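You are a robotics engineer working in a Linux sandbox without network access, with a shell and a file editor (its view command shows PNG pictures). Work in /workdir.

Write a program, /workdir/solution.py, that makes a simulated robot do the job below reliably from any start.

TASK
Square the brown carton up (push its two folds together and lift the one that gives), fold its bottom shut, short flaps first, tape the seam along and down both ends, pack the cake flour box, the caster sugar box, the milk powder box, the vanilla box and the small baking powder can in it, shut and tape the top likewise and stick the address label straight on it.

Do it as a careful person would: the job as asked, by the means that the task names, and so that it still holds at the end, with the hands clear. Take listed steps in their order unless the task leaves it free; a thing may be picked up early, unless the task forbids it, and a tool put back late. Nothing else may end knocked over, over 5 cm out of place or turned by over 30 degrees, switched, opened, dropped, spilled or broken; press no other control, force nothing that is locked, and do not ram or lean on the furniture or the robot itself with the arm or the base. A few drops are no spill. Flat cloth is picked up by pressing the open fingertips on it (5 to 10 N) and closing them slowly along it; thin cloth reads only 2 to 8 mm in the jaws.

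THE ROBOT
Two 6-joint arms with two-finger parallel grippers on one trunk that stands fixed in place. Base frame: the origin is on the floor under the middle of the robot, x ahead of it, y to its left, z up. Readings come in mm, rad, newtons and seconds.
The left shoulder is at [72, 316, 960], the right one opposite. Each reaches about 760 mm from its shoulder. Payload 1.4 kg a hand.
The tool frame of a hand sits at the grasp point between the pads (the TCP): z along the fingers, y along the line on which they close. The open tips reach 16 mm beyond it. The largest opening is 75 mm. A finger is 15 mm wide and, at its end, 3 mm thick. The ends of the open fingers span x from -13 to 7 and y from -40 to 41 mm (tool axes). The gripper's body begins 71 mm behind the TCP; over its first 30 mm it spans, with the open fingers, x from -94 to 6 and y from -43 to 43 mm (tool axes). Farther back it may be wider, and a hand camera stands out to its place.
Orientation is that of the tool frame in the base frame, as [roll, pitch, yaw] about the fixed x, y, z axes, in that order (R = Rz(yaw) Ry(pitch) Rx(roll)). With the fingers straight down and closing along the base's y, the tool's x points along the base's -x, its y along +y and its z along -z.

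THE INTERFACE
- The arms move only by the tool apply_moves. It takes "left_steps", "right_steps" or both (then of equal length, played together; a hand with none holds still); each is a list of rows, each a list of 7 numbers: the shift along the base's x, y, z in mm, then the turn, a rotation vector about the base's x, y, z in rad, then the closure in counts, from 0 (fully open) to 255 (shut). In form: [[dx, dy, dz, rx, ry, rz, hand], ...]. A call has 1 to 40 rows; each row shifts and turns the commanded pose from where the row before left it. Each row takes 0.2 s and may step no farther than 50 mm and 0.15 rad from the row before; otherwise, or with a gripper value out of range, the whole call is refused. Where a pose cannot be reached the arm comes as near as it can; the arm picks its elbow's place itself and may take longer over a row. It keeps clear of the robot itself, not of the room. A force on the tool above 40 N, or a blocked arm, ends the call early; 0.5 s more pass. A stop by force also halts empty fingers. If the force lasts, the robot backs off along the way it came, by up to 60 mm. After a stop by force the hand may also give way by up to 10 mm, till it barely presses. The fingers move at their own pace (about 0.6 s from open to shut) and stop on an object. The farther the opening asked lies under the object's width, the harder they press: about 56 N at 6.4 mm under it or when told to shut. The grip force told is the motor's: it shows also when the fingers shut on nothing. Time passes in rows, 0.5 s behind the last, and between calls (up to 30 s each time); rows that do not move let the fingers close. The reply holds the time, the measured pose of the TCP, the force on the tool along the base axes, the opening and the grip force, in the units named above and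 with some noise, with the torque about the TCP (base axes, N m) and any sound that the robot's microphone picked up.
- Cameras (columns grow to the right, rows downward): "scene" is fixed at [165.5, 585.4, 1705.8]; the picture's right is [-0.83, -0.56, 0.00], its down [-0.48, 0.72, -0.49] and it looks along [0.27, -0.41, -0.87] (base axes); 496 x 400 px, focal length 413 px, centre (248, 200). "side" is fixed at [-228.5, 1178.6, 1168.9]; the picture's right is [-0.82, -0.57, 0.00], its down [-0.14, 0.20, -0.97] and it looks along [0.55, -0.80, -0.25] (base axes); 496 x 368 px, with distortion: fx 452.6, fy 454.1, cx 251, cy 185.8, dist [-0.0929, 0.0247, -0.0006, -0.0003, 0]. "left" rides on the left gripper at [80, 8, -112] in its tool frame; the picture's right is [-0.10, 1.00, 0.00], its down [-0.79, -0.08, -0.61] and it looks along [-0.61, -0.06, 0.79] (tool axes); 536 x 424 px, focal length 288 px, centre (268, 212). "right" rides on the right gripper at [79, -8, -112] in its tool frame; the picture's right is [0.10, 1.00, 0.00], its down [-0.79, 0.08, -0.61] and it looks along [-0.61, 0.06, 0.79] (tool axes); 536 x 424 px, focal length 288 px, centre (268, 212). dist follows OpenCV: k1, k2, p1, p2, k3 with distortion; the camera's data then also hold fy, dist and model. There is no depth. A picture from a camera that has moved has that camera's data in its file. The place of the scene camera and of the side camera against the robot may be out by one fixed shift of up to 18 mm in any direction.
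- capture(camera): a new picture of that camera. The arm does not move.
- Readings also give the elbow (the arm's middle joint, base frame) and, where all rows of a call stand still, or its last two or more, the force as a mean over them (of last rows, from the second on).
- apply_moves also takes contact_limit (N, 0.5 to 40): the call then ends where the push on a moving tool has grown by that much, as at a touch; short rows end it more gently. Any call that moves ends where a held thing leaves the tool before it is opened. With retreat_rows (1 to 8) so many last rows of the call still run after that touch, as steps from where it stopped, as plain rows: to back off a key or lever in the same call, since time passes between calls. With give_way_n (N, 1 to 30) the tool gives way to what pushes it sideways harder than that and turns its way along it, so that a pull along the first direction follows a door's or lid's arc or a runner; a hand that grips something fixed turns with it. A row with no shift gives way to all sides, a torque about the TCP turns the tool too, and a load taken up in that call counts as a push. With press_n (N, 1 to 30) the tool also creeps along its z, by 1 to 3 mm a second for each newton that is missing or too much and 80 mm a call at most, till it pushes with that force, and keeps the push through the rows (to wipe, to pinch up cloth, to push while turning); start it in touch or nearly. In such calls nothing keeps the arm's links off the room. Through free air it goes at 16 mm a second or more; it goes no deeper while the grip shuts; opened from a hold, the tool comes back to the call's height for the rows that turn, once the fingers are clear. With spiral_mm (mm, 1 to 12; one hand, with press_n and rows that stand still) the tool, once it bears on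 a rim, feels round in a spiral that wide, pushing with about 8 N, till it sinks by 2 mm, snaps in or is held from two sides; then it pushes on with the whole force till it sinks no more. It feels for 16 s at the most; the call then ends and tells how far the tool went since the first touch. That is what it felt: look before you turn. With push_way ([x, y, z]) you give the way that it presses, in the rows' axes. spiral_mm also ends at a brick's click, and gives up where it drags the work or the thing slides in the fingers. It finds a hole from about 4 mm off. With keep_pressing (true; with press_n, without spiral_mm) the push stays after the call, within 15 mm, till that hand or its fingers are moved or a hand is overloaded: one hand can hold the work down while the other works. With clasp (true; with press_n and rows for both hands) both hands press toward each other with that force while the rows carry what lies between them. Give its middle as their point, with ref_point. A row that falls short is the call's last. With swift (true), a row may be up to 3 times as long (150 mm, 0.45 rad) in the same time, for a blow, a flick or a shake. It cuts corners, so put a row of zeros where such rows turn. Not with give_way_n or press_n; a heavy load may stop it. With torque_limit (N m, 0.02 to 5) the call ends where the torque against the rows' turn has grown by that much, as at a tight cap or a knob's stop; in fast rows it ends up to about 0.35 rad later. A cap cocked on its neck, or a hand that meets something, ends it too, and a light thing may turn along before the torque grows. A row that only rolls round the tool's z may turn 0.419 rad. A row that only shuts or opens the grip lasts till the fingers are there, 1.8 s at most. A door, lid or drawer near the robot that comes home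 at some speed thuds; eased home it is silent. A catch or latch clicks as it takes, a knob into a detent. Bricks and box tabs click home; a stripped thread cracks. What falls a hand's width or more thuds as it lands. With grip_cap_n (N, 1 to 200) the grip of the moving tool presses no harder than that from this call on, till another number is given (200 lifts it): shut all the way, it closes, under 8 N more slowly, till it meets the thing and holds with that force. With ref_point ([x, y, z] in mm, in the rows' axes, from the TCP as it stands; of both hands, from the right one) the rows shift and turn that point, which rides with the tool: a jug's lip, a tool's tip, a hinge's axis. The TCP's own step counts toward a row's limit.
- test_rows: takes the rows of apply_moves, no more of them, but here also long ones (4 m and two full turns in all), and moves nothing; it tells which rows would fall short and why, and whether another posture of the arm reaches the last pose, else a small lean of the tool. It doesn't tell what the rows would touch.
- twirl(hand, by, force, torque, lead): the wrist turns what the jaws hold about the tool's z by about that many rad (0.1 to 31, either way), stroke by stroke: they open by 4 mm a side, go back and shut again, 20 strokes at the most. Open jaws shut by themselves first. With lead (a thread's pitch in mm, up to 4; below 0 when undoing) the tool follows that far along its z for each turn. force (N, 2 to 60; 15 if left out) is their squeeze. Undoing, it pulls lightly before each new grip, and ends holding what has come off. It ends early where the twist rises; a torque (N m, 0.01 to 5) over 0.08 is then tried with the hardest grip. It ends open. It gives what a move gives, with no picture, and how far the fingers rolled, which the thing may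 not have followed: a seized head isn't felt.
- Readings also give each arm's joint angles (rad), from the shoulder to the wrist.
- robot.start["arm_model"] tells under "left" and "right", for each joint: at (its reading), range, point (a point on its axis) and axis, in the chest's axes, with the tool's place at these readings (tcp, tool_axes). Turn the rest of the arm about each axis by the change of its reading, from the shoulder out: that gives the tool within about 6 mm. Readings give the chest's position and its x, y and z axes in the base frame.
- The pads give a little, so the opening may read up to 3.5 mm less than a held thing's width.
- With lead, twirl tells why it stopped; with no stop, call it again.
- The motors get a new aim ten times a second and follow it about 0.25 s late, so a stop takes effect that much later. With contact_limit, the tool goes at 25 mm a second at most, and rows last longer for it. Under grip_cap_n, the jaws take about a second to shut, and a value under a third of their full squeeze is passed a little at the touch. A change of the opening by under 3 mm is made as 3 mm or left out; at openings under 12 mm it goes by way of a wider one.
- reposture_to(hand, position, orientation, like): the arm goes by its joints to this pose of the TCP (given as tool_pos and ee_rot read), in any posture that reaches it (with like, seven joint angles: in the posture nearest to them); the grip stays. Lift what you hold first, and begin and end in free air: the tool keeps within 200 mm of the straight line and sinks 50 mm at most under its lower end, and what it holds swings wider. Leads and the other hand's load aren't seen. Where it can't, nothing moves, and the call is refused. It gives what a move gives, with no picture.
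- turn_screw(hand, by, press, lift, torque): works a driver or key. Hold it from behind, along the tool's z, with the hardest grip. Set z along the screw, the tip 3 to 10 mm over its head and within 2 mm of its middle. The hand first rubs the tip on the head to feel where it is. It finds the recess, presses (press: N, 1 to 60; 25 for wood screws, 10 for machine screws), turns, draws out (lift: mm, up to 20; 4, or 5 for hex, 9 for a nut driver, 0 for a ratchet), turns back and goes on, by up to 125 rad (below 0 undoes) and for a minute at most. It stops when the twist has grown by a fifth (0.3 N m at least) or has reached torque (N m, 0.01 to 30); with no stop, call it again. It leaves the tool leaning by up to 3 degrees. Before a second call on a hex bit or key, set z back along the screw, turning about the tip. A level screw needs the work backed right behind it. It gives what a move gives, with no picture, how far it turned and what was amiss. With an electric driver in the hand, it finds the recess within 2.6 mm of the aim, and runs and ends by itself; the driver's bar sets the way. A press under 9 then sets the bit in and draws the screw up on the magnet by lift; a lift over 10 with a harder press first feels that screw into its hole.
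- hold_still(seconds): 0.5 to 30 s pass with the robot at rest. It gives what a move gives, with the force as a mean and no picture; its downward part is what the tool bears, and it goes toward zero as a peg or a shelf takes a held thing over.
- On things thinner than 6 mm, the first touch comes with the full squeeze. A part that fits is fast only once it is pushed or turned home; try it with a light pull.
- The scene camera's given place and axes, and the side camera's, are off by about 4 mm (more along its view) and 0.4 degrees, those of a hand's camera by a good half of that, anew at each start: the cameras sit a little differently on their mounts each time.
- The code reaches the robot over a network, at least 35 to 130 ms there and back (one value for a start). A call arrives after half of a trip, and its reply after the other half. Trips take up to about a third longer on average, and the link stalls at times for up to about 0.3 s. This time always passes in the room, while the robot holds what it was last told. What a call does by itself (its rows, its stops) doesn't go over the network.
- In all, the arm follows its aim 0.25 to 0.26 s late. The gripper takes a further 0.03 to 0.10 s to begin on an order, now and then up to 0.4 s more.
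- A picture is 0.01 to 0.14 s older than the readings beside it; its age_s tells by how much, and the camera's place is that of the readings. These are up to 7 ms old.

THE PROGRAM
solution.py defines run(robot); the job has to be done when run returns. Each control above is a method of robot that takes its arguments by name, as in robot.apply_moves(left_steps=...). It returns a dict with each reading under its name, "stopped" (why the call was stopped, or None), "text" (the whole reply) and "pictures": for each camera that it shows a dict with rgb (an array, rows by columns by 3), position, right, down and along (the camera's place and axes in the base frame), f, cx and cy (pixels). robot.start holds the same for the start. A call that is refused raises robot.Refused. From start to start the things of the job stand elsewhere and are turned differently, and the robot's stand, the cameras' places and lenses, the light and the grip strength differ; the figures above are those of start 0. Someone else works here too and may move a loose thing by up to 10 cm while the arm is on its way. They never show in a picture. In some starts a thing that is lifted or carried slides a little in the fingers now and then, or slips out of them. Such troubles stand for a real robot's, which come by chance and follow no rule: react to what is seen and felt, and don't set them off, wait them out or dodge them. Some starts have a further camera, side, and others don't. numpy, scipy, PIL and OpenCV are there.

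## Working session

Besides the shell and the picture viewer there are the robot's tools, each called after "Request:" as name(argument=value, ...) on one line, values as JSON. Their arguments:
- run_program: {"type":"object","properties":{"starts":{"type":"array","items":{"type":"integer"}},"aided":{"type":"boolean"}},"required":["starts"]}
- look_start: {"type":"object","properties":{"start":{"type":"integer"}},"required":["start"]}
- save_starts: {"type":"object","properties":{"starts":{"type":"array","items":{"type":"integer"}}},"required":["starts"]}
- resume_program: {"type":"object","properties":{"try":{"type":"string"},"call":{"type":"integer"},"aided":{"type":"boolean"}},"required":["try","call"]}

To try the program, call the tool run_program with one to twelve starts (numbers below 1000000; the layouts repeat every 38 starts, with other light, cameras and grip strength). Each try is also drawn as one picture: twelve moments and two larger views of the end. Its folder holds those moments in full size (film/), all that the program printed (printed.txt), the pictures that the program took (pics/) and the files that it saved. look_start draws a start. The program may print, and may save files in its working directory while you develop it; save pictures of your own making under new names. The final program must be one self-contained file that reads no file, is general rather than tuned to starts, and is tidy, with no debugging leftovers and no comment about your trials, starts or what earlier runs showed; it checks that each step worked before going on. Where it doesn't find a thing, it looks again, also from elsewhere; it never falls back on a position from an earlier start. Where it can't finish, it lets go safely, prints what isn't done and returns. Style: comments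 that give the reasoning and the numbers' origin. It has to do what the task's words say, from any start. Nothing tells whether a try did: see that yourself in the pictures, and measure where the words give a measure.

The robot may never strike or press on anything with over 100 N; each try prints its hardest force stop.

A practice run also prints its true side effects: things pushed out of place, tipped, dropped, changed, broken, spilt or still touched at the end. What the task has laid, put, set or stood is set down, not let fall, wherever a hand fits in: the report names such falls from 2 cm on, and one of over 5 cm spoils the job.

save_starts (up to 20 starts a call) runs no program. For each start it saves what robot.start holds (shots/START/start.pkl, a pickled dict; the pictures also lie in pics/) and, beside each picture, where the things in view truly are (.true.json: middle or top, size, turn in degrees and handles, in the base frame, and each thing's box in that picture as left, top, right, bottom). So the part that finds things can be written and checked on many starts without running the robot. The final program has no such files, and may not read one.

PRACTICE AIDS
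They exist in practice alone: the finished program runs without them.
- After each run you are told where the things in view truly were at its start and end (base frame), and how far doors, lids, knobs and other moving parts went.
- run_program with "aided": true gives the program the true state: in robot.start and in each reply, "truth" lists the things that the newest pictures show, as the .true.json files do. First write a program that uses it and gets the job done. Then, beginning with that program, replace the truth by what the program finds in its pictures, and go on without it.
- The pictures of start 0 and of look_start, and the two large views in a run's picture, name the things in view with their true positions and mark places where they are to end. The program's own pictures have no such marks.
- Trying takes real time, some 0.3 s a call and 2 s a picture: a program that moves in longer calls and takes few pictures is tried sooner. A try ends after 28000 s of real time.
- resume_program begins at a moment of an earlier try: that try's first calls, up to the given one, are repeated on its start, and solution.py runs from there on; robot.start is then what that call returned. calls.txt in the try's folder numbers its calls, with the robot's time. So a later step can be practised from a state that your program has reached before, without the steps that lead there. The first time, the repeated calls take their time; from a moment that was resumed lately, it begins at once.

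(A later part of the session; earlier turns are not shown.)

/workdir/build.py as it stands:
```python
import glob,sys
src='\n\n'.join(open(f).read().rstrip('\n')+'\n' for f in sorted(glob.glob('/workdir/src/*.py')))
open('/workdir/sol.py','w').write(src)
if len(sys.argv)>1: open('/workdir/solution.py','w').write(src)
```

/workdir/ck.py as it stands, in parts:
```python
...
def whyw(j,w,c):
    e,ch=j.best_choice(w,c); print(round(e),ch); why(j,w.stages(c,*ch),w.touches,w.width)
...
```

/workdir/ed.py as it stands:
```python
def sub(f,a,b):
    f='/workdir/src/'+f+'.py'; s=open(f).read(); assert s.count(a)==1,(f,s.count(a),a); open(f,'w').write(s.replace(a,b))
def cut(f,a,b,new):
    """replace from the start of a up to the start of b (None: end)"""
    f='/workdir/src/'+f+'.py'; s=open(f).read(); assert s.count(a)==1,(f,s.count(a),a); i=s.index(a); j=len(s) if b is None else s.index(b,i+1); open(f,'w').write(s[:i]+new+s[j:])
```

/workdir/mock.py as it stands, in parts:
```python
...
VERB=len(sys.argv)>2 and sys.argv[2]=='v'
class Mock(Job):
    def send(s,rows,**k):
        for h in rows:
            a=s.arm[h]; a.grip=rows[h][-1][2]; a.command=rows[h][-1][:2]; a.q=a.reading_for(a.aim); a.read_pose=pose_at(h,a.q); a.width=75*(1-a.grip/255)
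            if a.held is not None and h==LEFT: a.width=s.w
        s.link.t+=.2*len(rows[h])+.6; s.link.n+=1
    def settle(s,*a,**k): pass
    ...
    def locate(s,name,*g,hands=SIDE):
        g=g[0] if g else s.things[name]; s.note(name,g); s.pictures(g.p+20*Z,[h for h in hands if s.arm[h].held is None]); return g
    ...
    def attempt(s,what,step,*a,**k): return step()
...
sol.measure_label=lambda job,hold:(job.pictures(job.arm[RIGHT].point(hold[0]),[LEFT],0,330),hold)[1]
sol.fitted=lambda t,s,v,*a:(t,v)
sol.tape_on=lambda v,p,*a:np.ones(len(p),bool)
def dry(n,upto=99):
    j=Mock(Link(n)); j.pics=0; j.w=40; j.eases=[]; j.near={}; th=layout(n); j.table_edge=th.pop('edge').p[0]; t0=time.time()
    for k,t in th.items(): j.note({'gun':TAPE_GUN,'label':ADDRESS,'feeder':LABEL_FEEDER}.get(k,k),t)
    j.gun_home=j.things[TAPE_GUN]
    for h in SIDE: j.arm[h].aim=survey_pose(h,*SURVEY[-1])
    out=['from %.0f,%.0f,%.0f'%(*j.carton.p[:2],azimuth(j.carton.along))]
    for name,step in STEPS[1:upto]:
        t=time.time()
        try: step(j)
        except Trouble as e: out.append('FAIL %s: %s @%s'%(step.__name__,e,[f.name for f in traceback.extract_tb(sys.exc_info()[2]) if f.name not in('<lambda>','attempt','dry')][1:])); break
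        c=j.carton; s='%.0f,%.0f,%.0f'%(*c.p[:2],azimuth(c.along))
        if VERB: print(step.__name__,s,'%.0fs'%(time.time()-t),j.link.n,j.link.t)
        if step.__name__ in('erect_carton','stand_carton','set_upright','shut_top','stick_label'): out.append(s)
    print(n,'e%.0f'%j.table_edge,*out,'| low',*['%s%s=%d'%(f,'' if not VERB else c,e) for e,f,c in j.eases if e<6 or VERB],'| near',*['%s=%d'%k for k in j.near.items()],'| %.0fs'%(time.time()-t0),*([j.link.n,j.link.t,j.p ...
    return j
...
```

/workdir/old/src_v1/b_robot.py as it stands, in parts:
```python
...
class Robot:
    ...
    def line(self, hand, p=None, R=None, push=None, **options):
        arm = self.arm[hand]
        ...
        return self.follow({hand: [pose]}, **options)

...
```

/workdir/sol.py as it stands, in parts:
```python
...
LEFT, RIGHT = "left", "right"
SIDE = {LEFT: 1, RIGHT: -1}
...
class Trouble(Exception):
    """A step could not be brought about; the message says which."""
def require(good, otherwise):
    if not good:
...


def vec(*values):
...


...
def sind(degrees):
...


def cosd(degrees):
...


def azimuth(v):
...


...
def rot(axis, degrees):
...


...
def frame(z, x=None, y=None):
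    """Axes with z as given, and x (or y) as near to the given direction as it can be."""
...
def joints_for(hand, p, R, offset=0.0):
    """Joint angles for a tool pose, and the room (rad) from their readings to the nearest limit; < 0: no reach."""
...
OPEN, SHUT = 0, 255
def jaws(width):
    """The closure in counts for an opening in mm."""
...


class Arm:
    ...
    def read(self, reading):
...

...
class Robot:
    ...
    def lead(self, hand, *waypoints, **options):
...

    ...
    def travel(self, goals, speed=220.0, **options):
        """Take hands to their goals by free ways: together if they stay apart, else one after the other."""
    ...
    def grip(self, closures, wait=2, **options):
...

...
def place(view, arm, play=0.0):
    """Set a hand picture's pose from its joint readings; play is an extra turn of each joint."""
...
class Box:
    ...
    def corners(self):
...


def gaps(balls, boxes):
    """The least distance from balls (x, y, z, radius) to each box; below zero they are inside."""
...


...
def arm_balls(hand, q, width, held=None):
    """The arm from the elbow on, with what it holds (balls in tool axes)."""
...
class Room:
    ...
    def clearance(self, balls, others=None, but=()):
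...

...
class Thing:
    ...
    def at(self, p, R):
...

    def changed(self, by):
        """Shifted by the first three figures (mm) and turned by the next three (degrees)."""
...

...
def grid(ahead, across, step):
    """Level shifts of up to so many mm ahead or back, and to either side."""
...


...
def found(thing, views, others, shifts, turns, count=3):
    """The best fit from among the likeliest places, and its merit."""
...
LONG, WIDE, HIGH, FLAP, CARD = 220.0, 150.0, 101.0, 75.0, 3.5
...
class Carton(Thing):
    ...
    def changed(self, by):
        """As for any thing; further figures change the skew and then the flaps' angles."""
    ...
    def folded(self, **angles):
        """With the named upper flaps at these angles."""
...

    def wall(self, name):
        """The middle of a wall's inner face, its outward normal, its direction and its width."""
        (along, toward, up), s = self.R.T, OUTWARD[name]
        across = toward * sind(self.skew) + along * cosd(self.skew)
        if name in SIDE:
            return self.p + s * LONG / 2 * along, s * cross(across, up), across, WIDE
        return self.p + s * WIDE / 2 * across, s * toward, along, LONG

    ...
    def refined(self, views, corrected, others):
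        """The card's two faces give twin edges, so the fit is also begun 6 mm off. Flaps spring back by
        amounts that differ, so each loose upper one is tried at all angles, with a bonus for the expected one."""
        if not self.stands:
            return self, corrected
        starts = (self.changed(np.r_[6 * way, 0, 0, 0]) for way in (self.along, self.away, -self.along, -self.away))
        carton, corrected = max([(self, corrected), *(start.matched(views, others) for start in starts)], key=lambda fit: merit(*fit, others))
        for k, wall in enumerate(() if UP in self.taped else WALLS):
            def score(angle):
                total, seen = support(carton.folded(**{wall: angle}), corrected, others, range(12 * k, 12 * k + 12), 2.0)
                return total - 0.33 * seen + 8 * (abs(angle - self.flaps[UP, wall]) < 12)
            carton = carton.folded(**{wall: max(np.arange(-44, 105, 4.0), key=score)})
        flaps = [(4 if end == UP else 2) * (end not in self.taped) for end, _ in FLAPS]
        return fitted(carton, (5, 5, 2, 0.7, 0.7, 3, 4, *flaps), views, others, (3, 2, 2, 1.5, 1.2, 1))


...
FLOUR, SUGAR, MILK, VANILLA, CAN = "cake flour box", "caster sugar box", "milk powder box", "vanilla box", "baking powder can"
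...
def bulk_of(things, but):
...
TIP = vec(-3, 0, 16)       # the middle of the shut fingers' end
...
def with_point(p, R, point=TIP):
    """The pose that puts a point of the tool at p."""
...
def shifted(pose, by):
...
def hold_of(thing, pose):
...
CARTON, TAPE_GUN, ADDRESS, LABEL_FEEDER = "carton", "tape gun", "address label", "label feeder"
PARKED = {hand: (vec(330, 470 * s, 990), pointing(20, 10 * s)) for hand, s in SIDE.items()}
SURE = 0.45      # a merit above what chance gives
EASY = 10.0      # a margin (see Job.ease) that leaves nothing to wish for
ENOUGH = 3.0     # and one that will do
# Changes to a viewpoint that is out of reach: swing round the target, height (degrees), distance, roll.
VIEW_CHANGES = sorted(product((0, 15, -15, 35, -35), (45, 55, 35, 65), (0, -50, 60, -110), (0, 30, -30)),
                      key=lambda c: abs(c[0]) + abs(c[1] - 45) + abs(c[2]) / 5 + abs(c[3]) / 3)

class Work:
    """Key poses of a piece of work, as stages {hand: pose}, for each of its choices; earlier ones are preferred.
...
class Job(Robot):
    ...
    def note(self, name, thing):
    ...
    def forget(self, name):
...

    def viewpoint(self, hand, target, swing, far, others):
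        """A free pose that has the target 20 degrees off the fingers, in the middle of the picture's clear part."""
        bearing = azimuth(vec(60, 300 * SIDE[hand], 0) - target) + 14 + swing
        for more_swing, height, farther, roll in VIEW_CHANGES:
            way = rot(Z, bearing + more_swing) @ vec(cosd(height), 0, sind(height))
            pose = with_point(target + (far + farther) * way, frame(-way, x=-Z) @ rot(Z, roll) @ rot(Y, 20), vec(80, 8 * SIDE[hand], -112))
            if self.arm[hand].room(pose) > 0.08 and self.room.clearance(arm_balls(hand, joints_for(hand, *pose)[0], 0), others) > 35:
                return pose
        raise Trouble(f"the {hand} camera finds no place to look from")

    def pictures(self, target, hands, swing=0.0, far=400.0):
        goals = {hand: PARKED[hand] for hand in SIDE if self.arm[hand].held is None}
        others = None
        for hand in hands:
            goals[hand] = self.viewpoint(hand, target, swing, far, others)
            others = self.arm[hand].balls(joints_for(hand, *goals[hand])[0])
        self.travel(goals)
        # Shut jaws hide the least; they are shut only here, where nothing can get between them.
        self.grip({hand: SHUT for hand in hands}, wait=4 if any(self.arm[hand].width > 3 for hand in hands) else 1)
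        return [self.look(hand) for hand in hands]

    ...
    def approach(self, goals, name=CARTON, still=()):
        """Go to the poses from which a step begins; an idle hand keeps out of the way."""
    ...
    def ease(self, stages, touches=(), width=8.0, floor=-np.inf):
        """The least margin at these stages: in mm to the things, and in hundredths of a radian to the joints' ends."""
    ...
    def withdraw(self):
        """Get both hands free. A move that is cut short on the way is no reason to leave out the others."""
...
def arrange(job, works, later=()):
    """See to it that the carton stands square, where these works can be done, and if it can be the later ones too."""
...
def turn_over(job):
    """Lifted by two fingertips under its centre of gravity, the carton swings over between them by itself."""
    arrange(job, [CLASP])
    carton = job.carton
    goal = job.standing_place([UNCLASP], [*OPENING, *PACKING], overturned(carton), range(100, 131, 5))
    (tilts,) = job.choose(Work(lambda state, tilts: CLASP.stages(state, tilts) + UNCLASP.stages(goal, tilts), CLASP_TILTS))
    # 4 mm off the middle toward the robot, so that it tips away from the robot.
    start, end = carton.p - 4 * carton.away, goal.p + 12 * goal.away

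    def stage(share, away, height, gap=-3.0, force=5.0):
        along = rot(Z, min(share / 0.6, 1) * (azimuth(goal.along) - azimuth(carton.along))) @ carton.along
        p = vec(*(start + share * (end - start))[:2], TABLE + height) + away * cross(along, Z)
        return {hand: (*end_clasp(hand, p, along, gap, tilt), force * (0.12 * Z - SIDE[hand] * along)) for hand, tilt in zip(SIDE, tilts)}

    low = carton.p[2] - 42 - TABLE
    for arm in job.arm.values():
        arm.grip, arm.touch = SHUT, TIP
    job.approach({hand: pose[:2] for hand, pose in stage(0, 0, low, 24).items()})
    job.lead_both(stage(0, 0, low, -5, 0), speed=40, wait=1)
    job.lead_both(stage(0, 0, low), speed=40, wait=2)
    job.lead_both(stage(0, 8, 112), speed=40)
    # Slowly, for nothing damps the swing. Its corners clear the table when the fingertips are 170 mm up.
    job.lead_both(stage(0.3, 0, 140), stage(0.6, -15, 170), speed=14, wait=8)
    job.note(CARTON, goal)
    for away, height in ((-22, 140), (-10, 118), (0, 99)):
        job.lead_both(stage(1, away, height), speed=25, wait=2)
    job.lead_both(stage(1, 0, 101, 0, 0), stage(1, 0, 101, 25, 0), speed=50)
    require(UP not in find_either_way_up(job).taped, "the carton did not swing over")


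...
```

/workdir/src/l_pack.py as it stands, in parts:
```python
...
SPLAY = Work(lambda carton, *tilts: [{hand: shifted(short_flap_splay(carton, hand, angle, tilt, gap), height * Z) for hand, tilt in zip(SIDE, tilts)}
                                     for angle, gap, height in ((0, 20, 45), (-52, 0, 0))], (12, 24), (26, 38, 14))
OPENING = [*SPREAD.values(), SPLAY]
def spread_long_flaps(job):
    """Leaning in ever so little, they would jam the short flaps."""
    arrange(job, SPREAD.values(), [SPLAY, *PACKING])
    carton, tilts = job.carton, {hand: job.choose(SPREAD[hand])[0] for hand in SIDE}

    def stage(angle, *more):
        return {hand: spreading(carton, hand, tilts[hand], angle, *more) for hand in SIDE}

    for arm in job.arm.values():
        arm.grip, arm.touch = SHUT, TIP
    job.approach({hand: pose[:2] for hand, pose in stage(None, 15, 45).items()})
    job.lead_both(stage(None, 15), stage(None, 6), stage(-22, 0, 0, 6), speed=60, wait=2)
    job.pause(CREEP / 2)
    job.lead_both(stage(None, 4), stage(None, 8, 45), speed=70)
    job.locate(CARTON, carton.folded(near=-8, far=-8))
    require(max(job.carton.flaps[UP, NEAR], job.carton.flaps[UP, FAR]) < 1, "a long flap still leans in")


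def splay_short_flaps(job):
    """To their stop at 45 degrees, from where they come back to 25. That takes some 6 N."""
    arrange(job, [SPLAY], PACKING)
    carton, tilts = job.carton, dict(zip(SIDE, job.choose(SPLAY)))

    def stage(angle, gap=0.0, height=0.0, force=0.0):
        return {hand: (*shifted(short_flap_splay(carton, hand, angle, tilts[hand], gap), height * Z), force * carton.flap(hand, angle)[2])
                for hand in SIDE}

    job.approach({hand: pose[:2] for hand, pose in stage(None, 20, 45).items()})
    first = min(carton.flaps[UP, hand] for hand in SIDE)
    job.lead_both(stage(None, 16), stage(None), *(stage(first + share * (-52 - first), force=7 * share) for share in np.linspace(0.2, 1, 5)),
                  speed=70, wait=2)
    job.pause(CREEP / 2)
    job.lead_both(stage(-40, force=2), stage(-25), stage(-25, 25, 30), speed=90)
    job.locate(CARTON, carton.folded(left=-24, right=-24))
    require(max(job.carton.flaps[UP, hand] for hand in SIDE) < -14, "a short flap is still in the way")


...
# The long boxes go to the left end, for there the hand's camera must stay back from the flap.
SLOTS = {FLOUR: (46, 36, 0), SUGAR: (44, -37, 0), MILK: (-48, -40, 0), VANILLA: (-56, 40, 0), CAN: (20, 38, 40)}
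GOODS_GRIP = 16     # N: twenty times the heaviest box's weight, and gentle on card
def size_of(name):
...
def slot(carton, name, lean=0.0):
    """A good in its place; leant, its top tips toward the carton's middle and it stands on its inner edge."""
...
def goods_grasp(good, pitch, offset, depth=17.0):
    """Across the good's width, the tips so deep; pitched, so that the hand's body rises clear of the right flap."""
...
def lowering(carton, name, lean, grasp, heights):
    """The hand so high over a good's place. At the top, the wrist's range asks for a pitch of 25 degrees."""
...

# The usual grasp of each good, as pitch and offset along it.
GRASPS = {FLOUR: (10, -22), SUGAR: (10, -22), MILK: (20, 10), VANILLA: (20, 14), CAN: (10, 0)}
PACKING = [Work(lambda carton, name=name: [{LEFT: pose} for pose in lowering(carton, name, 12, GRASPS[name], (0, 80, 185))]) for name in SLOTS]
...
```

```bash
cd /workdir && cat src/m_label.py src/i_shut.py
```

```text
# ----------------------------------------------------------------------------------------------
# The label. As the leaflet shows it: lengthwise on one long flap, centred, from the edge to the seam.
# ----------------------------------------------------------------------------------------------
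LABEL_BITE = 20.0    # the label overhangs the feeder's peel bar by some 28 mm
LABEL_BALLS = np.array(list(product((-13, 37, 87), (-30, 30), (-8,), (16.0,))))


def label_axes(skew):
    """The tool's axes in those of the pinched end; the hand is skewed to stay clear of the robot."""
    return rot(Z, skew) @ frame(X, y=Z)


def label_jaws(pitch):
    """The opening at which the upper fingertip passes 6 mm over the label while the lower one is 4 mm under it."""
    return (LABEL_BITE * sind(pitch) + 10) / cosd(pitch)


def label_pinch(label, skew, pitch, width, bend=0.0, back=0.0, height=0.0):
    """The lower finger's face under the free end, which is bent up about the first third; or so far back from there and over it."""
    end = label.p + label.R @ (LABEL_LENGTH / 3 * vec(-0.5 - cosd(bend), 0, sind(bend)) + vec(-back, 0, height))
    R = label.R @ rot(Y, pitch)
    return with_point(end + R @ vec(LABEL_BITE, 0, width / 2), R @ label_axes(skew))


def before_label(label, pitch, skew, height):
    return label_pinch(label, skew, pitch, label_jaws(pitch), 0, LABEL_BITE * cosd(pitch) + 7, height)


class HangingLabel(Thing):
    """The label in the jaws, with p at the fingertips: from its pinched third on, the other two droop."""

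    spread = (5, 5, 2, 2, 2, 4, 8, 8)

    def __init__(self, p, R):
        self.p, self.R, self.droops = p, R, vec(15, 3)

    def changed(self, by):
        by = np.pad(by, (0, 8 - len(by)))
        return super().changed(by).but(droops=self.droops + by[6:])

    def boxes(self):
        thirds, start = [], -LABEL_BITE * X
        for droop in np.cumsum([0, *self.droops]):
            R = rot(Y, droop)
            thirds.append(Box(start + LABEL_LENGTH / 6 * R[:, 0], R, (LABEL_LENGTH / 3, LABEL_WIDTH, 0.4)))
            start = start + LABEL_LENGTH / 3 * R[:, 0]
        return self.placed(thirds)

    solids = boxes

    def edges(self):
        """Its outline: the creases between the thirds do not show."""
        ends, faces = box_edges(self.boxes())
        kept = [12 * third + edge for third in range(3) for edge in range(4)] + [4, 6, 29, 31]
        return ends[kept], faces[kept]


def label_place(carton):
    """On the long flap to the right, its free end toward the robot."""
    along = carton.along * np.sign(carton.along[0])
    return LABEL.at(carton.top + 36 * cross(along, Z), np.column_stack([along, cross(Z, along), Z]))


def laying(carton, hold, back, height):
    """The hand with the label's far end dipped by 25 degrees, the pinched end so far back from its place and over it."""
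    place = label_place(carton)
    return holding(place.at(place.p + place.R @ vec(LABEL_BITE - LABEL_LENGTH / 2 - back, 0, height), place.R @ rot(Y, 25)), hold)


def label_press(carton, tilt, along, height):
    place = label_place(carton)
    return touching(place.p + place.R @ vec(along, 0, height), Z, pointing(tilt, azimuth(place.p - vec(60, -300, 0))))


# The far end touches first; then the hand comes down on an arc about it, opens a little and draws back.
LAYING_ARC = (-18, 85), (-16, 52), (-7, 35), (-2, 20), (0, 6)
DRAWING_BACK = (12, 9), (40, 10), (60, 50)
PINCHING = Work(lambda label, *choice: [{RIGHT: before_label(label, *choice, height)} for height in (-4, 40, 90)],
                (35, 45, 53, 60, 65), (15, 24, 5), touches=(ADDRESS, LABEL_FEEDER), width=40, enough=2 * ENOUGH)
PRESSING = Work(lambda carton, tilt: [{RIGHT: label_press(carton, tilt, along, height)} for along, height in ((-45, 0), (45, 0), (0, 40))],
                (20, 32, 44), touches=(ADDRESS,))


def take_label(job, pitch, skew):
    """The hand cannot lie level here. So the lower finger first lifts the free end, which the jaws then bend down."""
    label, arm, width = job.things[ADDRESS], job.arm[RIGHT], label_jaws(pitch)

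    def pose(opening, bend, height=0.0):
        return *label_pinch(label, skew, pitch, opening, bend, 0, height), 0 * Z, jaws(opening)

    arm.grip, arm.touch = jaws(width), TIP
    job.approach({RIGHT: before_label(label, pitch, skew, 40)}, ADDRESS)
    view = job.look(RIGHT)
    view.doubt = ON_HAND
    label = fitted(label, (4, 4, 4, 0, 0, 2), [view], [], CLOSE_REACHES)[0]
    job.lead(RIGHT, before_label(label, pitch, skew, -4), speed=60, wait=1)
    job.settle(RIGHT, tries=2)
    job.lead(RIGHT, pose(width, 0, -4), speed=30, wait=1)
    job.lead(RIGHT, *(pose(share * width, (1 - share) * pitch) for share in np.linspace(0.9, 0, 10)), speed=15, wait=3)
    require(arm.width < 2, "the fingers caught the feeder")
    del job.room.things[ADDRESS]
    arm.held = carried(LABEL_BALLS, TIP, label_axes(skew).T)
    job.lead(RIGHT, pose(0, pitch, 40), pose(0, pitch, 85), speed=40, wait=1)


def measure_label(job, hold):
    """The other hand's camera tells whether the label came along, and how it has shifted and turned between the pads."""
    arm, views = job.arm[RIGHT], []
    guess, arm.held = HangingLabel(arm.point(hold[0]), arm.pose()[1] @ hold[1]), LABEL_BALLS[:0]
    for swing in (0, -40, 30):
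        views += job.pictures(guess.p + 45 * guess.R[:, 0] - 10 * Z, [LEFT], swing, 330)
        label, sure = found(guess, views, [], grid(16, 16, 4), range(-12, 13, 4))
        if sure >= SURE:
            p, R = hold_of(label, guess.pose)
            return hold[0] + hold[1] @ (p * [1, 1, 0]), hold[1] @ rot(Z, azimuth(R[:, 0]))
    raise Trouble("the label is not in the fingers")


def lay_label(job):
    arm, (pitch, skew) = job.arm[RIGHT], job.choose(PINCHING, job.things[ADDRESS])
    hold = TIP, label_axes(skew).T
    works = [Work(lambda carton: [{RIGHT: laying(carton, hold, *place)} for place in LAYING_ARC[::4] + DRAWING_BACK[1:]]), PRESSING]
    if not job.suits(works, job.carton):
        turn_round(job, job.standing_place(works, [], job.carton, range(25, 81, 5)))
    take_label(job, pitch, skew)
    try:
        job.travel({RIGHT: laying(job.carton, hold, *LAYING_ARC[0])})
        job.settle(RIGHT, tries=2)
        hold = measure_label(job, hold)
        job.lead(RIGHT, *(laying(job.carton, hold, *place) for place in LAYING_ARC), speed=30, wait=1)
    finally:
        arm.held = None
    job.grip({RIGHT: jaws(10)}, wait=4)
    job.lead(RIGHT, *(laying(job.carton, hold, *place) for place in DRAWING_BACK), speed=30)


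def press_label(job):
    carton, arm, (tilt,) = job.carton, job.arm[RIGHT], job.choose(PRESSING)
    arm.grip, arm.touch = SHUT, TIP
    job.approach({RIGHT: label_press(carton, tilt, 0, 40)})
    for along in (38, 0, -38):
        job.lead(RIGHT, *((*label_press(carton, tilt, along, height), -force * Z) for height, force in ((15, 0), (-2, 0), (-2, 7))), speed=40, wait=3)
        job.lead(RIGHT, (*label_press(carton, tilt, along, 0), 0 * Z), label_press(carton, tilt, along, 15), speed=60)
    job.lead(RIGHT, label_press(carton, tilt, -38, 40))
    label = job.locate(ADDRESS, label_place(carton))
    return abs(azimuth(label.R.T @ label_place(carton).R[:, 0]))


def stick_label(job):
    on_feeder = job.things[ADDRESS]
    job.attempt("lay the label on", lambda: lay_label(job), lambda: job.locate(ADDRESS, on_feeder, hands=[RIGHT]))
    require(job.attempt("press the label down", lambda: press_label(job)) < 6, "the label is askew")
# ----------------------------------------------------------------------------------------------
# Folding an end shut. Each flap is creased beyond its place and held, since it springs back.
# ----------------------------------------------------------------------------------------------
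SHORT_TILTS = {LEFT: (22, 10, 34), RIGHT: (26, 36, 46)}
FLAT_ENOUGH = 84    # a long flap jams against the side of a short one that stands up more than this


def backstop(carton, hand, tilt, gap):
    """The fingertip on its end wall, just under the crease."""
    return short_flap_push(carton, hand, 0, tilt, gap, -14)


def short_flap_work(hand):
    def stages(carton, tilt):
        pushes = [short_flap_push(carton, hand, angle, tilt) for angle in (-10, 45, 90, 120, 160)]
        return [{hand: pose} for pose in (backstop(carton, hand, tilt, 15), *pushes)]

    return Work(stages, SHORT_TILTS[hand])


SHORT_FLAP = {hand: short_flap_work(hand) for hand in SIDE}


def ready_for_short_flaps(job):
    arrange(job, SHORT_FLAP.values(), shutting(job))
    for arm in job.arm.values():
        arm.grip, arm.touch = SHUT, TIP
    return job.carton, {hand: job.choose(SHORT_FLAP[hand])[0] for hand in SIDE}


def bend_short_flap(job, hand):
    """A fresh crease takes 3 N, and less than 1 N slides the carton: the other hand backs it."""
    (carton, tilts), other = ready_for_short_flaps(job), OTHER[hand]
    first = carton.flaps[UP, hand]

    def stage(angle, gap=0.0):
        return {hand: short_flap_push(carton, hand, angle, tilts[hand], gap), other: backstop(carton, other, tilts[other], gap - 2)}

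    job.approach(stage(first, 24))
    job.lead_both(*map(stage, np.linspace(first, 85, 6)), speed=90, wait=5)
    job.lead_both(stage(60), stage(35, 6), stage(25, 30), speed=90)
    job.locate(CARTON, carton.folded(**{hand: 35}))
    require(bent(job.carton, hand), "the flap did not keep its crease")


def bent(carton, hand):
    return carton.flaps[UP, hand] > 15


def fold_short_flaps(job, deep):
    """Once both are bent they are pushed on together, so that the pushes cancel."""
    carton, tilts = ready_for_short_flaps(job)

    def stage(angles, gap=0.0):
        return {hand: short_flap_push(carton, hand, angle, tilts[hand], gap) for hand, angle in zip(SIDE, np.broadcast_to(angles, 2))}

    first = [carton.flaps[UP, hand] for hand in SIDE]
    job.approach(stage(first, 22))
    job.lead_both(*map(stage, np.linspace(first, [deep, deep], 8)), speed=90, wait=2)
    job.pause(CREEP)
    rest = 0.55 * deep
    job.lead_both(*map(stage, np.linspace(deep, rest - 10, 5)[1:]), stage(rest - 10, 30), speed=90)
    carton = job.locate(CARTON, carton.folded(left=rest, right=rest))
    require(min(carton.flaps[UP, hand] for hand in SIDE) > 52, "a short flap is not folded")


def end_pinch(carton, wall, angle):
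    """The left jaws round a long flap's end: turned about the seam, they bend it without pushing the carton."""
    return flap_pinch(carton, wall, angle, 76 if wall == NEAR else 79, 98, 55)


# The far flap cannot go as far as the near one, for the hand would meet that.
CREASED_TO = {NEAR: (74, 70, 66), FAR: (54, 50, 46)}


def creasing(wall):
    def stages(carton, most):
        first = carton.flaps[UP, wall]
        return [{LEFT: backed(end_pinch(carton, wall, angle), by)}
                for angle, by in ((first, 50), (first, 0), (0.6 * most, 50), (0.5 * most, 0), (most, 0))]

    return Work(stages, CREASED_TO[wall])


CREASE = {wall: creasing(wall) for wall in (NEAR, FAR)}


def short_flap_hold(carton, twist, lean, height):
    """The right hand's sloping side across both short flaps, out of the near flap's way."""
    return sole_down(carton.top + 31 * carton.away + height * Z, rot(Z, twist) @ carton.away, lean)


HOLD_SHORT_FLAPS = Work(lambda carton, lean, twist: [{RIGHT: short_flap_hold(carton, twist, lean, height)} for height in (-6, 80)],
                        (10, 15), (88, 80, 96))


def crease(job, wall):
    flaps = job.carton.flaps
    # Over the goods the short flaps cannot be creased enough to stay down: the right hand holds them.
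    hold = max(flaps[UP, NEAR], flaps[UP, FAR]) < 20 and min(flaps[UP, hand] for hand in SIDE) < FLAT_ENOUGH
    arrange(job, [CREASE[wall]] + [HOLD_SHORT_FLAPS] * int(hold), [CREASE[FAR], FLATTEN, *TAPING])
    carton, arm, (most,) = job.carton, job.arm[LEFT], job.choose(CREASE[wall])
    first, rest = carton.flaps[UP, wall], 0.58 * most
    goals = {LEFT: backed(end_pinch(carton, wall, first), 48)}
    if hold:
        lean, twist = job.choose(HOLD_SHORT_FLAPS)
        job.arm[RIGHT].grip, job.arm[RIGHT].touch = SHUT, SOLE
        job.approach({RIGHT: short_flap_hold(carton, twist, lean, 62)})
        job.lead(RIGHT, short_flap_hold(carton, twist, lean, 35), (*short_flap_hold(carton, twist, lean, -6), -4 * Z), speed=60, wait=1)
        job.note(CARTON, carton.folded(left=90, right=90))
        goals[RIGHT] = job.arm[RIGHT].aim
    arm.grip, arm.touch = jaws(32), 0 * Z
    job.approach(goals, still=(RIGHT,))
    job.lead(LEFT, end_pinch(carton, wall, first), speed=70, wait=1)
    job.grip({LEFT: SHUT}, wait=5)
    require(1 < arm.width < 6, "the fingers missed the flap")
    # Pressing down with 5 N keeps the carton on the table.
    angles = np.linspace(first, most, 9)
    job.lead(LEFT, *((*end_pinch(carton, wall, angle), -5 * Z) for angle in angles[:5]), speed=60, wait=int(hold))
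    if hold:
        job.lead(RIGHT, (*short_flap_hold(carton, twist, lean, 10), 0 * Z), short_flap_hold(carton, twist, lean, 80), speed=100)
        job.travel({RIGHT: PARKED[RIGHT]})
    job.lead(LEFT, *(end_pinch(carton, wall, angle) for angle in angles[5:]), speed=60, wait=1)
    job.pause(CREEP / 2)
    job.lead(LEFT, end_pinch(carton, wall, (most + rest) / 2), (*end_pinch(carton, wall, rest), 0 * Z), speed=70)
    job.grip({LEFT: jaws(30)}, wait=3)
    job.lead(LEFT, backed(end_pinch(carton, wall, rest), 50))
    job.locate(CARTON, job.carton.folded(**{wall: 0.5 * most}))
    require(creased(job.carton, wall), "the flap did not keep its crease")


def creased(carton, wall):
    """Pressed from above, two flaps that both stand steeper than some 30 degrees lock under the hand."""
    return carton.flaps[UP, wall] > (33 if wall == NEAR else 16)


def long_flap_press(carton, twist, height, aside=0.0):
    """The left hand's sloping side across the edges of both long flaps."""
    return sole_down(carton.top + 55 * carton.along + aside * carton.away + height * Z, rot(Z, twist) @ carton.away, 15)


FLATTEN = Work(lambda carton, twist: [{LEFT: long_flap_press(carton, twist, height)} for height in (0, 90)], (15, 5, 25))


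def flatten(job):
    """Press both long flaps right down, so that they spring back no farther than the jaws can span."""
    arrange(job, [FLATTEN], TAPING)
    carton, arm, (twist,) = job.carton, job.arm[LEFT], job.choose(FLATTEN)
    near, far = carton.flaps[UP, NEAR], carton.flaps[UP, FAR]
    first, second = FLAP * cosd(min(near, far)), FLAP * cosd(max(near, far))
    # The hand follows the arc of the edge that it meets first; else friction would drag the carton along.
    aside = FLAP * (sind(near) - sind(far))
    arm.grip, arm.touch = SHUT, SOLE
    job.approach({LEFT: long_flap_press(carton, twist, first + 22, aside)})
    job.lead(LEFT, (*long_flap_press(carton, twist, first - 6, aside), -Z), speed=40, wait=1)
    job.lead(LEFT, *((*long_flap_press(carton, twist, height), -force * Z)
                     for height, force in ((second - 8, 8), (min(36, second - 16), 13), (0, 13))), speed=25, wait=1)
    job.pause(CREEP)
    job.lead(LEFT, *((*long_flap_press(carton, twist, height), -force * Z) for height, force in ((25, 3), (45, 0), (75, 0))), speed=70)
    job.locate(CARTON, carton.folded(near=50, far=50, left=88, right=88))
    require(flattened(job.carton), "the long flaps stand up too far")


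def flattened(carton):
    return carton.flaps[UP, NEAR] + carton.flaps[UP, FAR] > 80 and min(carton.flaps[UP, NEAR], carton.flaps[UP, FAR]) > 36


def shutting(job):
    """All that is done to an end, for which one place is best."""
    return [*SHORT_FLAP.values(), *CREASE.values(), FLATTEN, *TAPING] + [HOLD_SHORT_FLAPS] * bool(job.packed)


def fold_shut(job, deep):
    """Short flaps first, bent in to deep degrees, then the long ones."""
    for hand in SIDE:
        job.attempt("bend a short flap", lambda: bend_short_flap(job, hand), done=lambda: bent(job.carton, hand))
    job.attempt("fold the short flaps", lambda: fold_short_flaps(job, deep))
    # The near flap comes up once more, in case folding the far one has pushed it back.
    for wall in (NEAR, FAR, NEAR):
        if not creased(job.carton, wall):
            job.attempt("fold a long flap", lambda: crease(job, wall), done=lambda: creased(job.carton, wall))
    job.attempt("press the long flaps down", lambda: flatten(job), done=lambda: flattened(job.carton))
```

```bash
cd /workdir && export OPENBLAS_NUM_THREADS=1 && python3 - <<'E'
from ed import *
cut('l_pack','# The usual grasp of each good',None,'''# The usual grasp of each good, as pitch and offset along it: those that leave the fingers most room in the carton.
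GRASPS = {FLOUR: (0, -11), SUGAR: (0, -11), MILK: (25, 0), VANILLA: (25, 11), CAN: (10, 0)}


def picking(good, pitch, offset, turn, cant):
    """Poses at a good, and before and over it. A hand that is canted sideways reaches farther; the good then tips into line."""
    good = good.changed(vec(0, 0, 0, 0, 0, turn))
    pose, tip = goods_grasp(good, pitch, offset), rot(good.R[:, 0], cant)
    grasp = with_point(pose[0] + pose[1] @ TIP, tip @ pose[1])
    return grasp, shifted(grasp, 32 * tip[:, 2]), shifted(grasp, 42 * tip[:, 2] + 15 * Z)


def best_picking(job, name, pitch, offset, beside):
    """The room that is left at best, and for that the turn of the hand, its cant, and the spare opening of the jaws."""
    def room(turn, cant, spare):
        stages = [{LEFT: pose, **beside} for pose in picking(job.things[name], pitch, offset, turn, cant)]
        return min(EASY, job.ease(stages, (name, "tray", "table"), size_of(name)[1] + spare))

    choices = product(range(0, 360, 20 if name == CAN else 180), (0, -7, 7, -14, 14, -20, 20), (22, 14))
    return max(((room(*choice), *choice) for choice in choices), key=lambda c: c[0] - abs(c[2]) / 4 + c[3] / 4)


def packing(job, names):
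    """Lowering these goods into the carton, and fetching them from beside its splayed flaps."""
    def works(name):
        turn, cant = best_picking(job, name, *GRASPS[name], {})[1:3]
        poses = picking(job.things[name], *GRASPS[name], turn, cant)
        return (Work(lambda carton: [{LEFT: pose} for pose in lowering(carton, name, 12, GRASPS[name], (0, 80, 185))]),
                Work(lambda carton: [{LEFT: pose, CARTON: carton.folded(left=-38, near=-10, far=-10)} for pose in poses],
                     touches=set(job.room.things)))

    return [work for name in names for work in works(name)]


def way_in(job, name):
    """The lean, the grasp's pitch and offset, and the picking that keep the hand farthest from all else."""
    # Flaps and walls are thickened outward, so that a finger that pokes through one shows as deep in it.
    panels = job.carton.boxes()
    boxes = [Box(panel.p + 38 * panel.R[:, 1], panel.R, panel.size + 76 * Y) for panel in panels[:4] + panels[8:]]
    boxes += [box for packed in job.packed for box in slot(job.carton, packed).boxes()]
    pitch, offset = GRASPS[name]
    grasps = product(pitch + vec(0, -10, -5, 5, 10), [0] if name == CAN else offset + vec(0, -11, 11))
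    pickings = {grasp: best_picking(job, name, *grasp, {CARTON: job.carton}) for grasp in grasps}

    def score(lean, grasp):
        poses = lowering(job.carton, name, lean, grasp, (0, 25, 50, 80, 110, 185))
        gap = min(gaps(arm_balls(LEFT, joints_for(LEFT, *pose)[0], size_of(name)[1] + 6), boxes).min() for pose in poses[:-1])
        reach = min(job.arm[LEFT].room(pose) for pose in poses)
        return min(gap, 8) + 2 * min(pickings[grasp][0], ENOUGH) + 300 * min(reach, 0.05) - 0.05 * lean - 0.1 * abs(grasp[1])

    lean, grasp = max(product((10, 14, 18), pickings), key=lambda choice: score(*choice))
    return lean, *grasp, *pickings[grasp][1:]


def has_good(job, name):
    return abs(job.arm[LEFT].width + 1 - size_of(name)[1]) < 4


def let_go_of(job, name):
    arm, wider = job.arm[LEFT], jaws(max(size_of(name)[1] + 9, job.arm[LEFT].width + 6))
    arm.held, arm.load = None, (0.0, 0 * Z)
    job.grip({LEFT: wider}, wait=3)
    job.grip({LEFT: wider}, wait=1, grip_cap_n=200)


def stow(job, name, lean, grasp):
    """Lower the good in the hand into its place. If the carton has been moved meanwhile, the other hand looks for it."""
    try:
        job.approach({LEFT: lowering(job.carton, name, lean, grasp, [185])[0]})
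    except Trouble:
        if job.doubted is not job.carton:
            raise
        job.travel({LEFT: PARKED[LEFT]})
        job.locate(CARTON)
        job.approach({LEFT: lowering(job.carton, name, lean, grasp, [185])[0]})
    require(has_good(job, name), "it slipped out of the fingers")
    low, down = lowering(job.carton, name, lean, grasp, (25, -1))
    job.lead(LEFT, low, speed=90, wait=1)
    job.settle(LEFT, tries=1)
    job.lead(LEFT, down, speed=40, wait=1)


def lies_inside(job, name):
    """Look down into the carton, along its seam."""
    carton, views = job.carton, []
    swing = azimuth(carton.along) - job.bearing(LEFT, carton.p)
    for more, turns in ((0, range(-12, 13, 4)), (-15, range(0, 180, 10))):
        views += job.pictures(carton.p - 20 * Z, [LEFT], swing + more, 340, 65)
        shifts = grid(24, 24, 6) if more == 0 else grid(150, 150, 6)
        good, sure = found(slot(carton, name), views, bulk_of(job.things, name), shifts, turns)
        if sure >= SURE and carton.encloses(good.p):
            job.packed.append(name)
            job.forget(name)
            return True
    return False


def pack(job, name):
    waiting = [other for other in SLOTS if other not in job.packed]
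    arrange(job, packing(job, [name]), packing(job, waiting[1:]))
    arm, size, good = job.arm[LEFT], size_of(name), job.things[name]
    lean, pitch, offset, turn, cant, spare = way_in(job, name)
    grasp, before, over = picking(good, pitch, offset, turn, cant)
    depth = 17 + size[1] / 2 * sind(abs(cant))
    held = Box(*hold_of(good, goods_grasp(good, pitch, offset, depth)), size)
    arm.grip, arm.touch = jaws(size[1] + spare), 0 * Z
    job.approach({LEFT: over}, name)
    job.lead(LEFT, before, wait=1)
    job.settle(LEFT, tries=2)
    job.lead(LEFT, grasp, speed=60, wait=1)
    try:
        job.grip({LEFT: SHUT}, wait=6, grip_cap_n=GOODS_GRIP)
        require(has_good(job, name), "the fingers missed it")
        # The goods weigh about as much as water does, less two fifths.
        arm.held, arm.load = np.column_stack([held.corners(), np.full(8, 4)]), (size.prod() / 170000, held.p)
        del job.room.things[name]
        job.lead(LEFT, before, over, speed=100)
        stow(job, name, lean, (pitch, offset, depth))
    except Trouble:
        if has_good(job, name):
            job.withdraw()
            job.travel({LEFT: over})
            job.lead(LEFT, before, grasp, speed=60, wait=2)
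        elif arm.held is not None:
            good = job.under_hand(LEFT, good, (held.p, held.R))
        let_go_of(job, name)
        job.note(name, good)
        raise
    let_go_of(job, name)
    job.note(name, slot(job.carton, name))
    job.lead(LEFT, *lowering(job.carton, name, lean, (pitch, offset, depth), [175]), speed=100)
    job.locate(CARTON)
    require(lies_inside(job, name), "it does not show in the carton")


def pack_goods(job):
    def look_for(name):
        good = job.things[name]
        if not (job.locate(CARTON).encloses(good.p, 40) and lies_inside(job, name)):
            job.locate(name, good, good.changed(vec(0, 0, 0, 0, 0, 90)), hands=[LEFT])

    job.attempt("spread the long flaps", lambda: spread_long_flaps(job))
    job.attempt("splay the short flaps", lambda: splay_short_flaps(job))
    for name in SLOTS:
        job.attempt(f"pack the {name}", lambda: pack(job, name), lambda: look_for(name), lambda: name in job.packed)
''')
sub('l_pack','[SPLAY, *PACKING]','[SPLAY, *packing(job, SLOTS)]')
sub('l_pack','arrange(job, [SPLAY], PACKING)','arrange(job, [SPLAY], packing(job, SLOTS))')
sub('l_pack','MILK: (-48, -40, 0)','MILK: (-45, -40, 0)')
sub('k_move','[*OPENING, *PACKING]','[*OPENING, *packing(job, SLOTS)]')
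sub('d_carton','''    def wall(self, name):''','''    def encloses(self, p, margin=0.0):
        return (np.abs((p - self.p) @ self.R)[:2] < vec(LONG, WIDE) / 2 + margin).all()

    def wall(self, name):''')
sub('d_carton','np.arange(-44, 105, 4.0)','np.arange(-68, 105, 4.0)')
cut('g_job','    def viewpoint(self','        goals = {hand: PARKED','''    def under_hand(self, hand, thing, hold):
        """Where a thing that has just left the hand is to be looked for."""
        p, R = self.arm[hand].pose()
        return thing.at(vec(*(p + R @ hold[0])[:2], thing.p[2]), rot(Z, azimuth(R @ hold[1][:, 0])))

    @staticmethod
    def bearing(hand, target):
        """From this side a hand looks at a target most easily."""
        return azimuth(vec(60, 300 * SIDE[hand], 0) - target) + 14

    def viewpoint(self, hand, target, swing, far, height, others):
        """A free pose that has the target 20 degrees off the fingers, in the middle of the picture's clear part."""
        for more_swing, higher, farther, roll in VIEW_CHANGES:
            way = rot(Z, self.bearing(hand, target) + swing + more_swing) @ vec(cosd(height + higher), 0, sind(height + higher))
            pose = with_point(target + (far + farther) * way, frame(-way, x=-Z) @ rot(Z, roll) @ rot(Y, 20), vec(80, 8 * SIDE[hand], -112))
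            if self.arm[hand].room(pose) > 0.08 and self.room.clearance(arm_balls(hand, joints_for(hand, *pose)[0], 0), others) > 35:
                return pose
        raise Trouble(f"the {hand} camera finds no place to look from")

    def pictures(self, target, hands, swing=0.0, far=400.0, height=45.0):
''')
sub('g_job','self.viewpoint(hand, target, swing, far, others)','self.viewpoint(hand, target, swing, far, height, others)')
sub('g_job','(45, 55, 35, 65)','(0, 10, -10, 20)')
sub('g_job','abs(c[1] - 45)','abs(c[1])')
s=open('mock.py').read()
s=s.replace("        s.link.t+=.2*len","        s.heard='rip'\n        s.link.t+=.2*len")
s=s.replace("sol.fitted=lambda","sol.found=lambda t,*a:(t,1.)\nsol.fitted=lambda")
s=s.replace("def dry(n,","""way0=sol.way_in
def _way(job,name):
    r=way0(job,name); lean,pitch,offset=r[:3]; panels=job.carton.boxes()
    boxes=[Box(p.p+38*p.R[:,1],p.R,p.size+76*Y) for p in panels[:4]+panels[8:]]+[b for k in job.packed for b in slot(job.carton,k).boxes()]
    poses=lowering(job.carton,name,lean,(pitch,offset),(0,25,50,80,110,185))
    gap=min(gaps(arm_balls(LEFT,joints_for(LEFT,*p)[0],size_of(name)[1]+6),boxes).min() for p in poses[:-1]); reach=min(job.arm[LEFT].room(p) for p in poses)
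    pick=best_picking(job,name,pitch,offset,{CARTON:job.carton})[0]
    if VERB or gap<0 or reach<.04 or pick<3: job.near['%s%s g%.0f r%.0f p'%(name.split()[-2],tuple(int(x) for x in r),gap,100*reach)]=pick
    return r
sol.way_in=_way
slide0=sol.slide_carton
def _slide(job,goal): job.near['SLIDE@%s'%sys._getframe(2).f_code.co_name]=np.linalg.norm(goal.p-job.carton.p); slide0(job,goal)
sol.slide_carton=_slide
def dry(n,""")
open('mock.py','w').write(s)
E
sed -i 's/job.locate(CARTON, carton.folded(left=-24, right=-24))/job.locate(CARTON, carton.folded(left=-34, right=-34))/; s/from where they come back to 25. That takes/from where they come back to 35. That takes/' src/l_pack.py
python3 build.py && python3 mock.py "[0]" v
```

```text
get_gun_ready 491,21,80 0s 9 21.4
erect_carton 506,108,80 1s 31 74.00000000000001
stand_carton 466,20,110 7s 40 98.80000000000001
shut_bottom 466,20,110 5s 81 240.99999999999994
tape_bottom 490,20,110 8s 163 451.7999999999998Traceback (most recent call last):
  File "/workdir/mock.py", line 73, in <module>
    for n in eval(sys.argv[1]): dry(n,int(os.environ.get('UPTO',99)))
                                ~~~^^^^^^^^^^^^^^^^^^^^^^^^^^^^^^^^^^
  File "/workdir/mock.py", line 65, in dry
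    try: step(j)
         ~~~~^^^
  File "/workdir/sol.py", line 2870, in set_upright
    job.attempt("turn the carton over", lambda: turn_over(job), lambda: find_either_way_up(job), lambda: UP not in job.carton.taped)
    ~~~~~~~~~~~^^^^^^^^^^^^^^^^^^^^^^^^^^^^^^^^^^^^^^^^^^^^^^^^^^^^^^^^^^^^^^^^^^^^^^^^^^^^^^^^^^^^^^^^^^^^^^^^^^^^^^^^^^^^^^^^^^^^^
  File "/workdir/mock.py", line 37, in attempt
    def attempt(s,what,step,*a,**k): return step()
                                            ~~~~^^
  File "/workdir/sol.py", line 2870, in <lambda>
    job.attempt("turn the carton over", lambda: turn_over(job), lambda: find_either_way_up(job), lambda: UP not in job.carton.taped)
                                                ~~~~~~~~~^^^^^
  File "/workdir/sol.py", line 2431, in turn_over
    goal = job.standing_place([UNCLASP], [*OPENING, *packing(job, SLOTS)], overturned(carton), range(100, 131, 5))
  File "/workdir/sol.py", line 1509, in standing_place
    place = self.best_place([*later, *works], places) or self.best_place(works, places)
            ~~~~~~~~~~~~~~~^^^^^^^^^^^^^^^^^^^^^^^^^^
  File "/workdir/mock.py", line 22, in best_place
    s.np=getattr(s,'np',0)+1; return Job.best_place(s,*a)
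                                     ~~~~~~~~~~~~~~^^^^^^
  File "/workdir/sol.py", line 1492, in best_place
    cost += np.exp(-min(self.best_choice(work, carton, -4 * np.log(best - cost))[0], 2 * EASY) / 4)
                        ~~~~~~~~~~~~~~~~^^^^^^^^^^^^^^^^^^^^^^^^^^^^^^^^^^^^^^^^
  File "/workdir/sol.py", line 1471, in best_choice
    ease = self.ease(work.stages(thing, *choice), work.touches, work.width, best[0])
  File "/workdir/sol.py", line 1460, in ease
    least = min(least, gaps(balls, boxes).min())
                       ~~~~^^^^^^^^^^^^^^
  File "/workdir/sol.py", line 533, in gaps
    local = balls[:, :3] @ axes - np.einsum("bi,bij->bj", np.array([box.p for box in boxes]), axes)[:, None]
            ~~~~~~~~~~~~~^~~~~~
ValueError: matmul: Input operand 1 has a mismatch in its core dimension 0, with gufunc signature (n?,k),(k,m?)->(n?,m?) (size 0 is different from 3)
```

```bash
cd /workdir && export OPENBLAS_NUM_THREADS=1 && sed -i 's/touches=set(job.room.things))/touches=(*GOODS, "tray", "table"))/' src/l_pack.py && python3 build.py && python3 mock.py "[0]" v
```

```text
get_gun_ready 491,21,80 0s 9 21.4
erect_carton 506,108,80 1s 31 74.00000000000001
stand_carton 466,20,110 7s 40 98.80000000000001
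shut_bottom 466,20,110 5s 81 240.99999999999994
tape_bottom 490,20,110 8s 163 451.7999999999998
set_upright 490,20,110 3s 174 478.5999999999998
0 e352 from 491,21,80 506,108,80 466,20,110 490,20,110 FAIL pack_goods: the fingers cannot get at the carton's ends @['pack', 'arrange', '_slide', 'slide_carton', '<genexpr>'] | low slide_gun(0, 10)=13 square_up(22,)=38 open_folds(-25, 21, 33)=12 handle(('far', 44, 20, 32),)=13 ready_for_short_flaps(22,)=54 ready_for_short_flaps(26,)=25 ready_for_short_flaps(22,)=54 ready_for_short_flaps(26,)=25 ready_for_short_flaps(22,)=54 ready_for_short_flaps(26,)=25 crease(74,)=17 crease(54,)=29 flatten(15,)=17 hold_shut(35,)=55 hold_shut(35,)=50 turn_over((20, 34),)=30 spread_long_flaps(40,)=27 spread_long_flaps(33,)=31 splay_short_flaps(12, 26)=16 | near SLIDE@spread_long_flaps=0 SLIDE@pack=0 | 32s 192 535.1999999999997 68
```

```bash
cd /workdir && export OPENBLAS_NUM_THREADS=1 && python3 - <<'E'
from ck import *
j=dry(0,7)
print(j.carton.p,azimuth(j.carton.along),j.table_edge)
for w in [*OPENING,*packing(j,SLOTS)]: whyw(j,w,j.carton)
for n in SLOTS: print(n,j.things[n].p,azimuth(j.things[n].R[:,0]),best_picking(j,n,*GRASPS[n],{}))
E
```

```text
0 e352 from 491,21,80 506,108,80 466,20,110 490,20,110 | low | near | 24s
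[490.  20. 794.] 110.0 352.1119316767165
-5 (40,)
  0 l room=4 l q[ 0.3  0.9  0.7  1.1  0.9 -0.7]=-99
  1 l room=-5 l q[ 0.3  1.1  0.5  1.2  0.9 -0.8]=-99
51 (33,)
  0
  1
28 (12, 26)
  0
  1
17 ()
  0
  1
  2
1 ()
  0 l room=10 l q[-0.4  1.2  0.8  1.1  1.8 -0.1]=-99
  1 l room=6 l q[-0.4  1.2  0.7  1.2  1.8 -0.1]=-99
  2 l room=1 l q[-0.4  1.2  0.6  1.3  1.8 -0.1]=-99
-14 ()
  0 l room=-10 l q[ 0.6  1.4  0.2  1.6  1.4 -0.7]=-99
  1 l room=-10 l q[ 0.5  1.3  0.2  1.6  1.3 -0.7]=-99
  2 l room=-14 l q[ 0.4  1.1  0.2  1.6  1.1 -0.7]=-99
1 ()
  0 l room=11
  1 l room=6 l q[-0.4  1.2  0.7  1.3  1.6 -0. ]=-99
  2 l room=1 l q[-0.4  1.2  0.6  1.4  1.6 -0. ]=-99
-57 ()
  0
  1 l room=-8 l q[ 0.6  1.3  0.3  1.3  1.1 -0.6]=-99
  2 l room=-57 l q[ 0.5  1.1  0.2  1.5  1.1 -0.6]=-99
111 ()
  0
  1
  2
5 ()
  0
  1
  2 l room=5 l q[ 0.7  0.9  0.7  1.1  1.5 -0.6]=-99
81 ()
  0
  1
  2
30 ()
  0
  1
  2
14 ()
  0 l room=14
  1 l room=14
  2 l room=14
cake flour box [463. 543. 764.] 18.0 (np.float64(1.1920316938134192), 180, -14, 22)
caster sugar box [489. 463. 761.] 18.0 (np.float64(1.2088825629231224), 180, 0, 22)
milk powder box [470. 376. 759.] 18.0 (np.float64(9.157798150020373), 180, 0, 22)
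vanilla box [496. 313. 758.] 18.0 (10.0, 180, 0, 22)
baking powder can [579. 376. 764.] 18.0 (10.0, 60, -7, 22)
```

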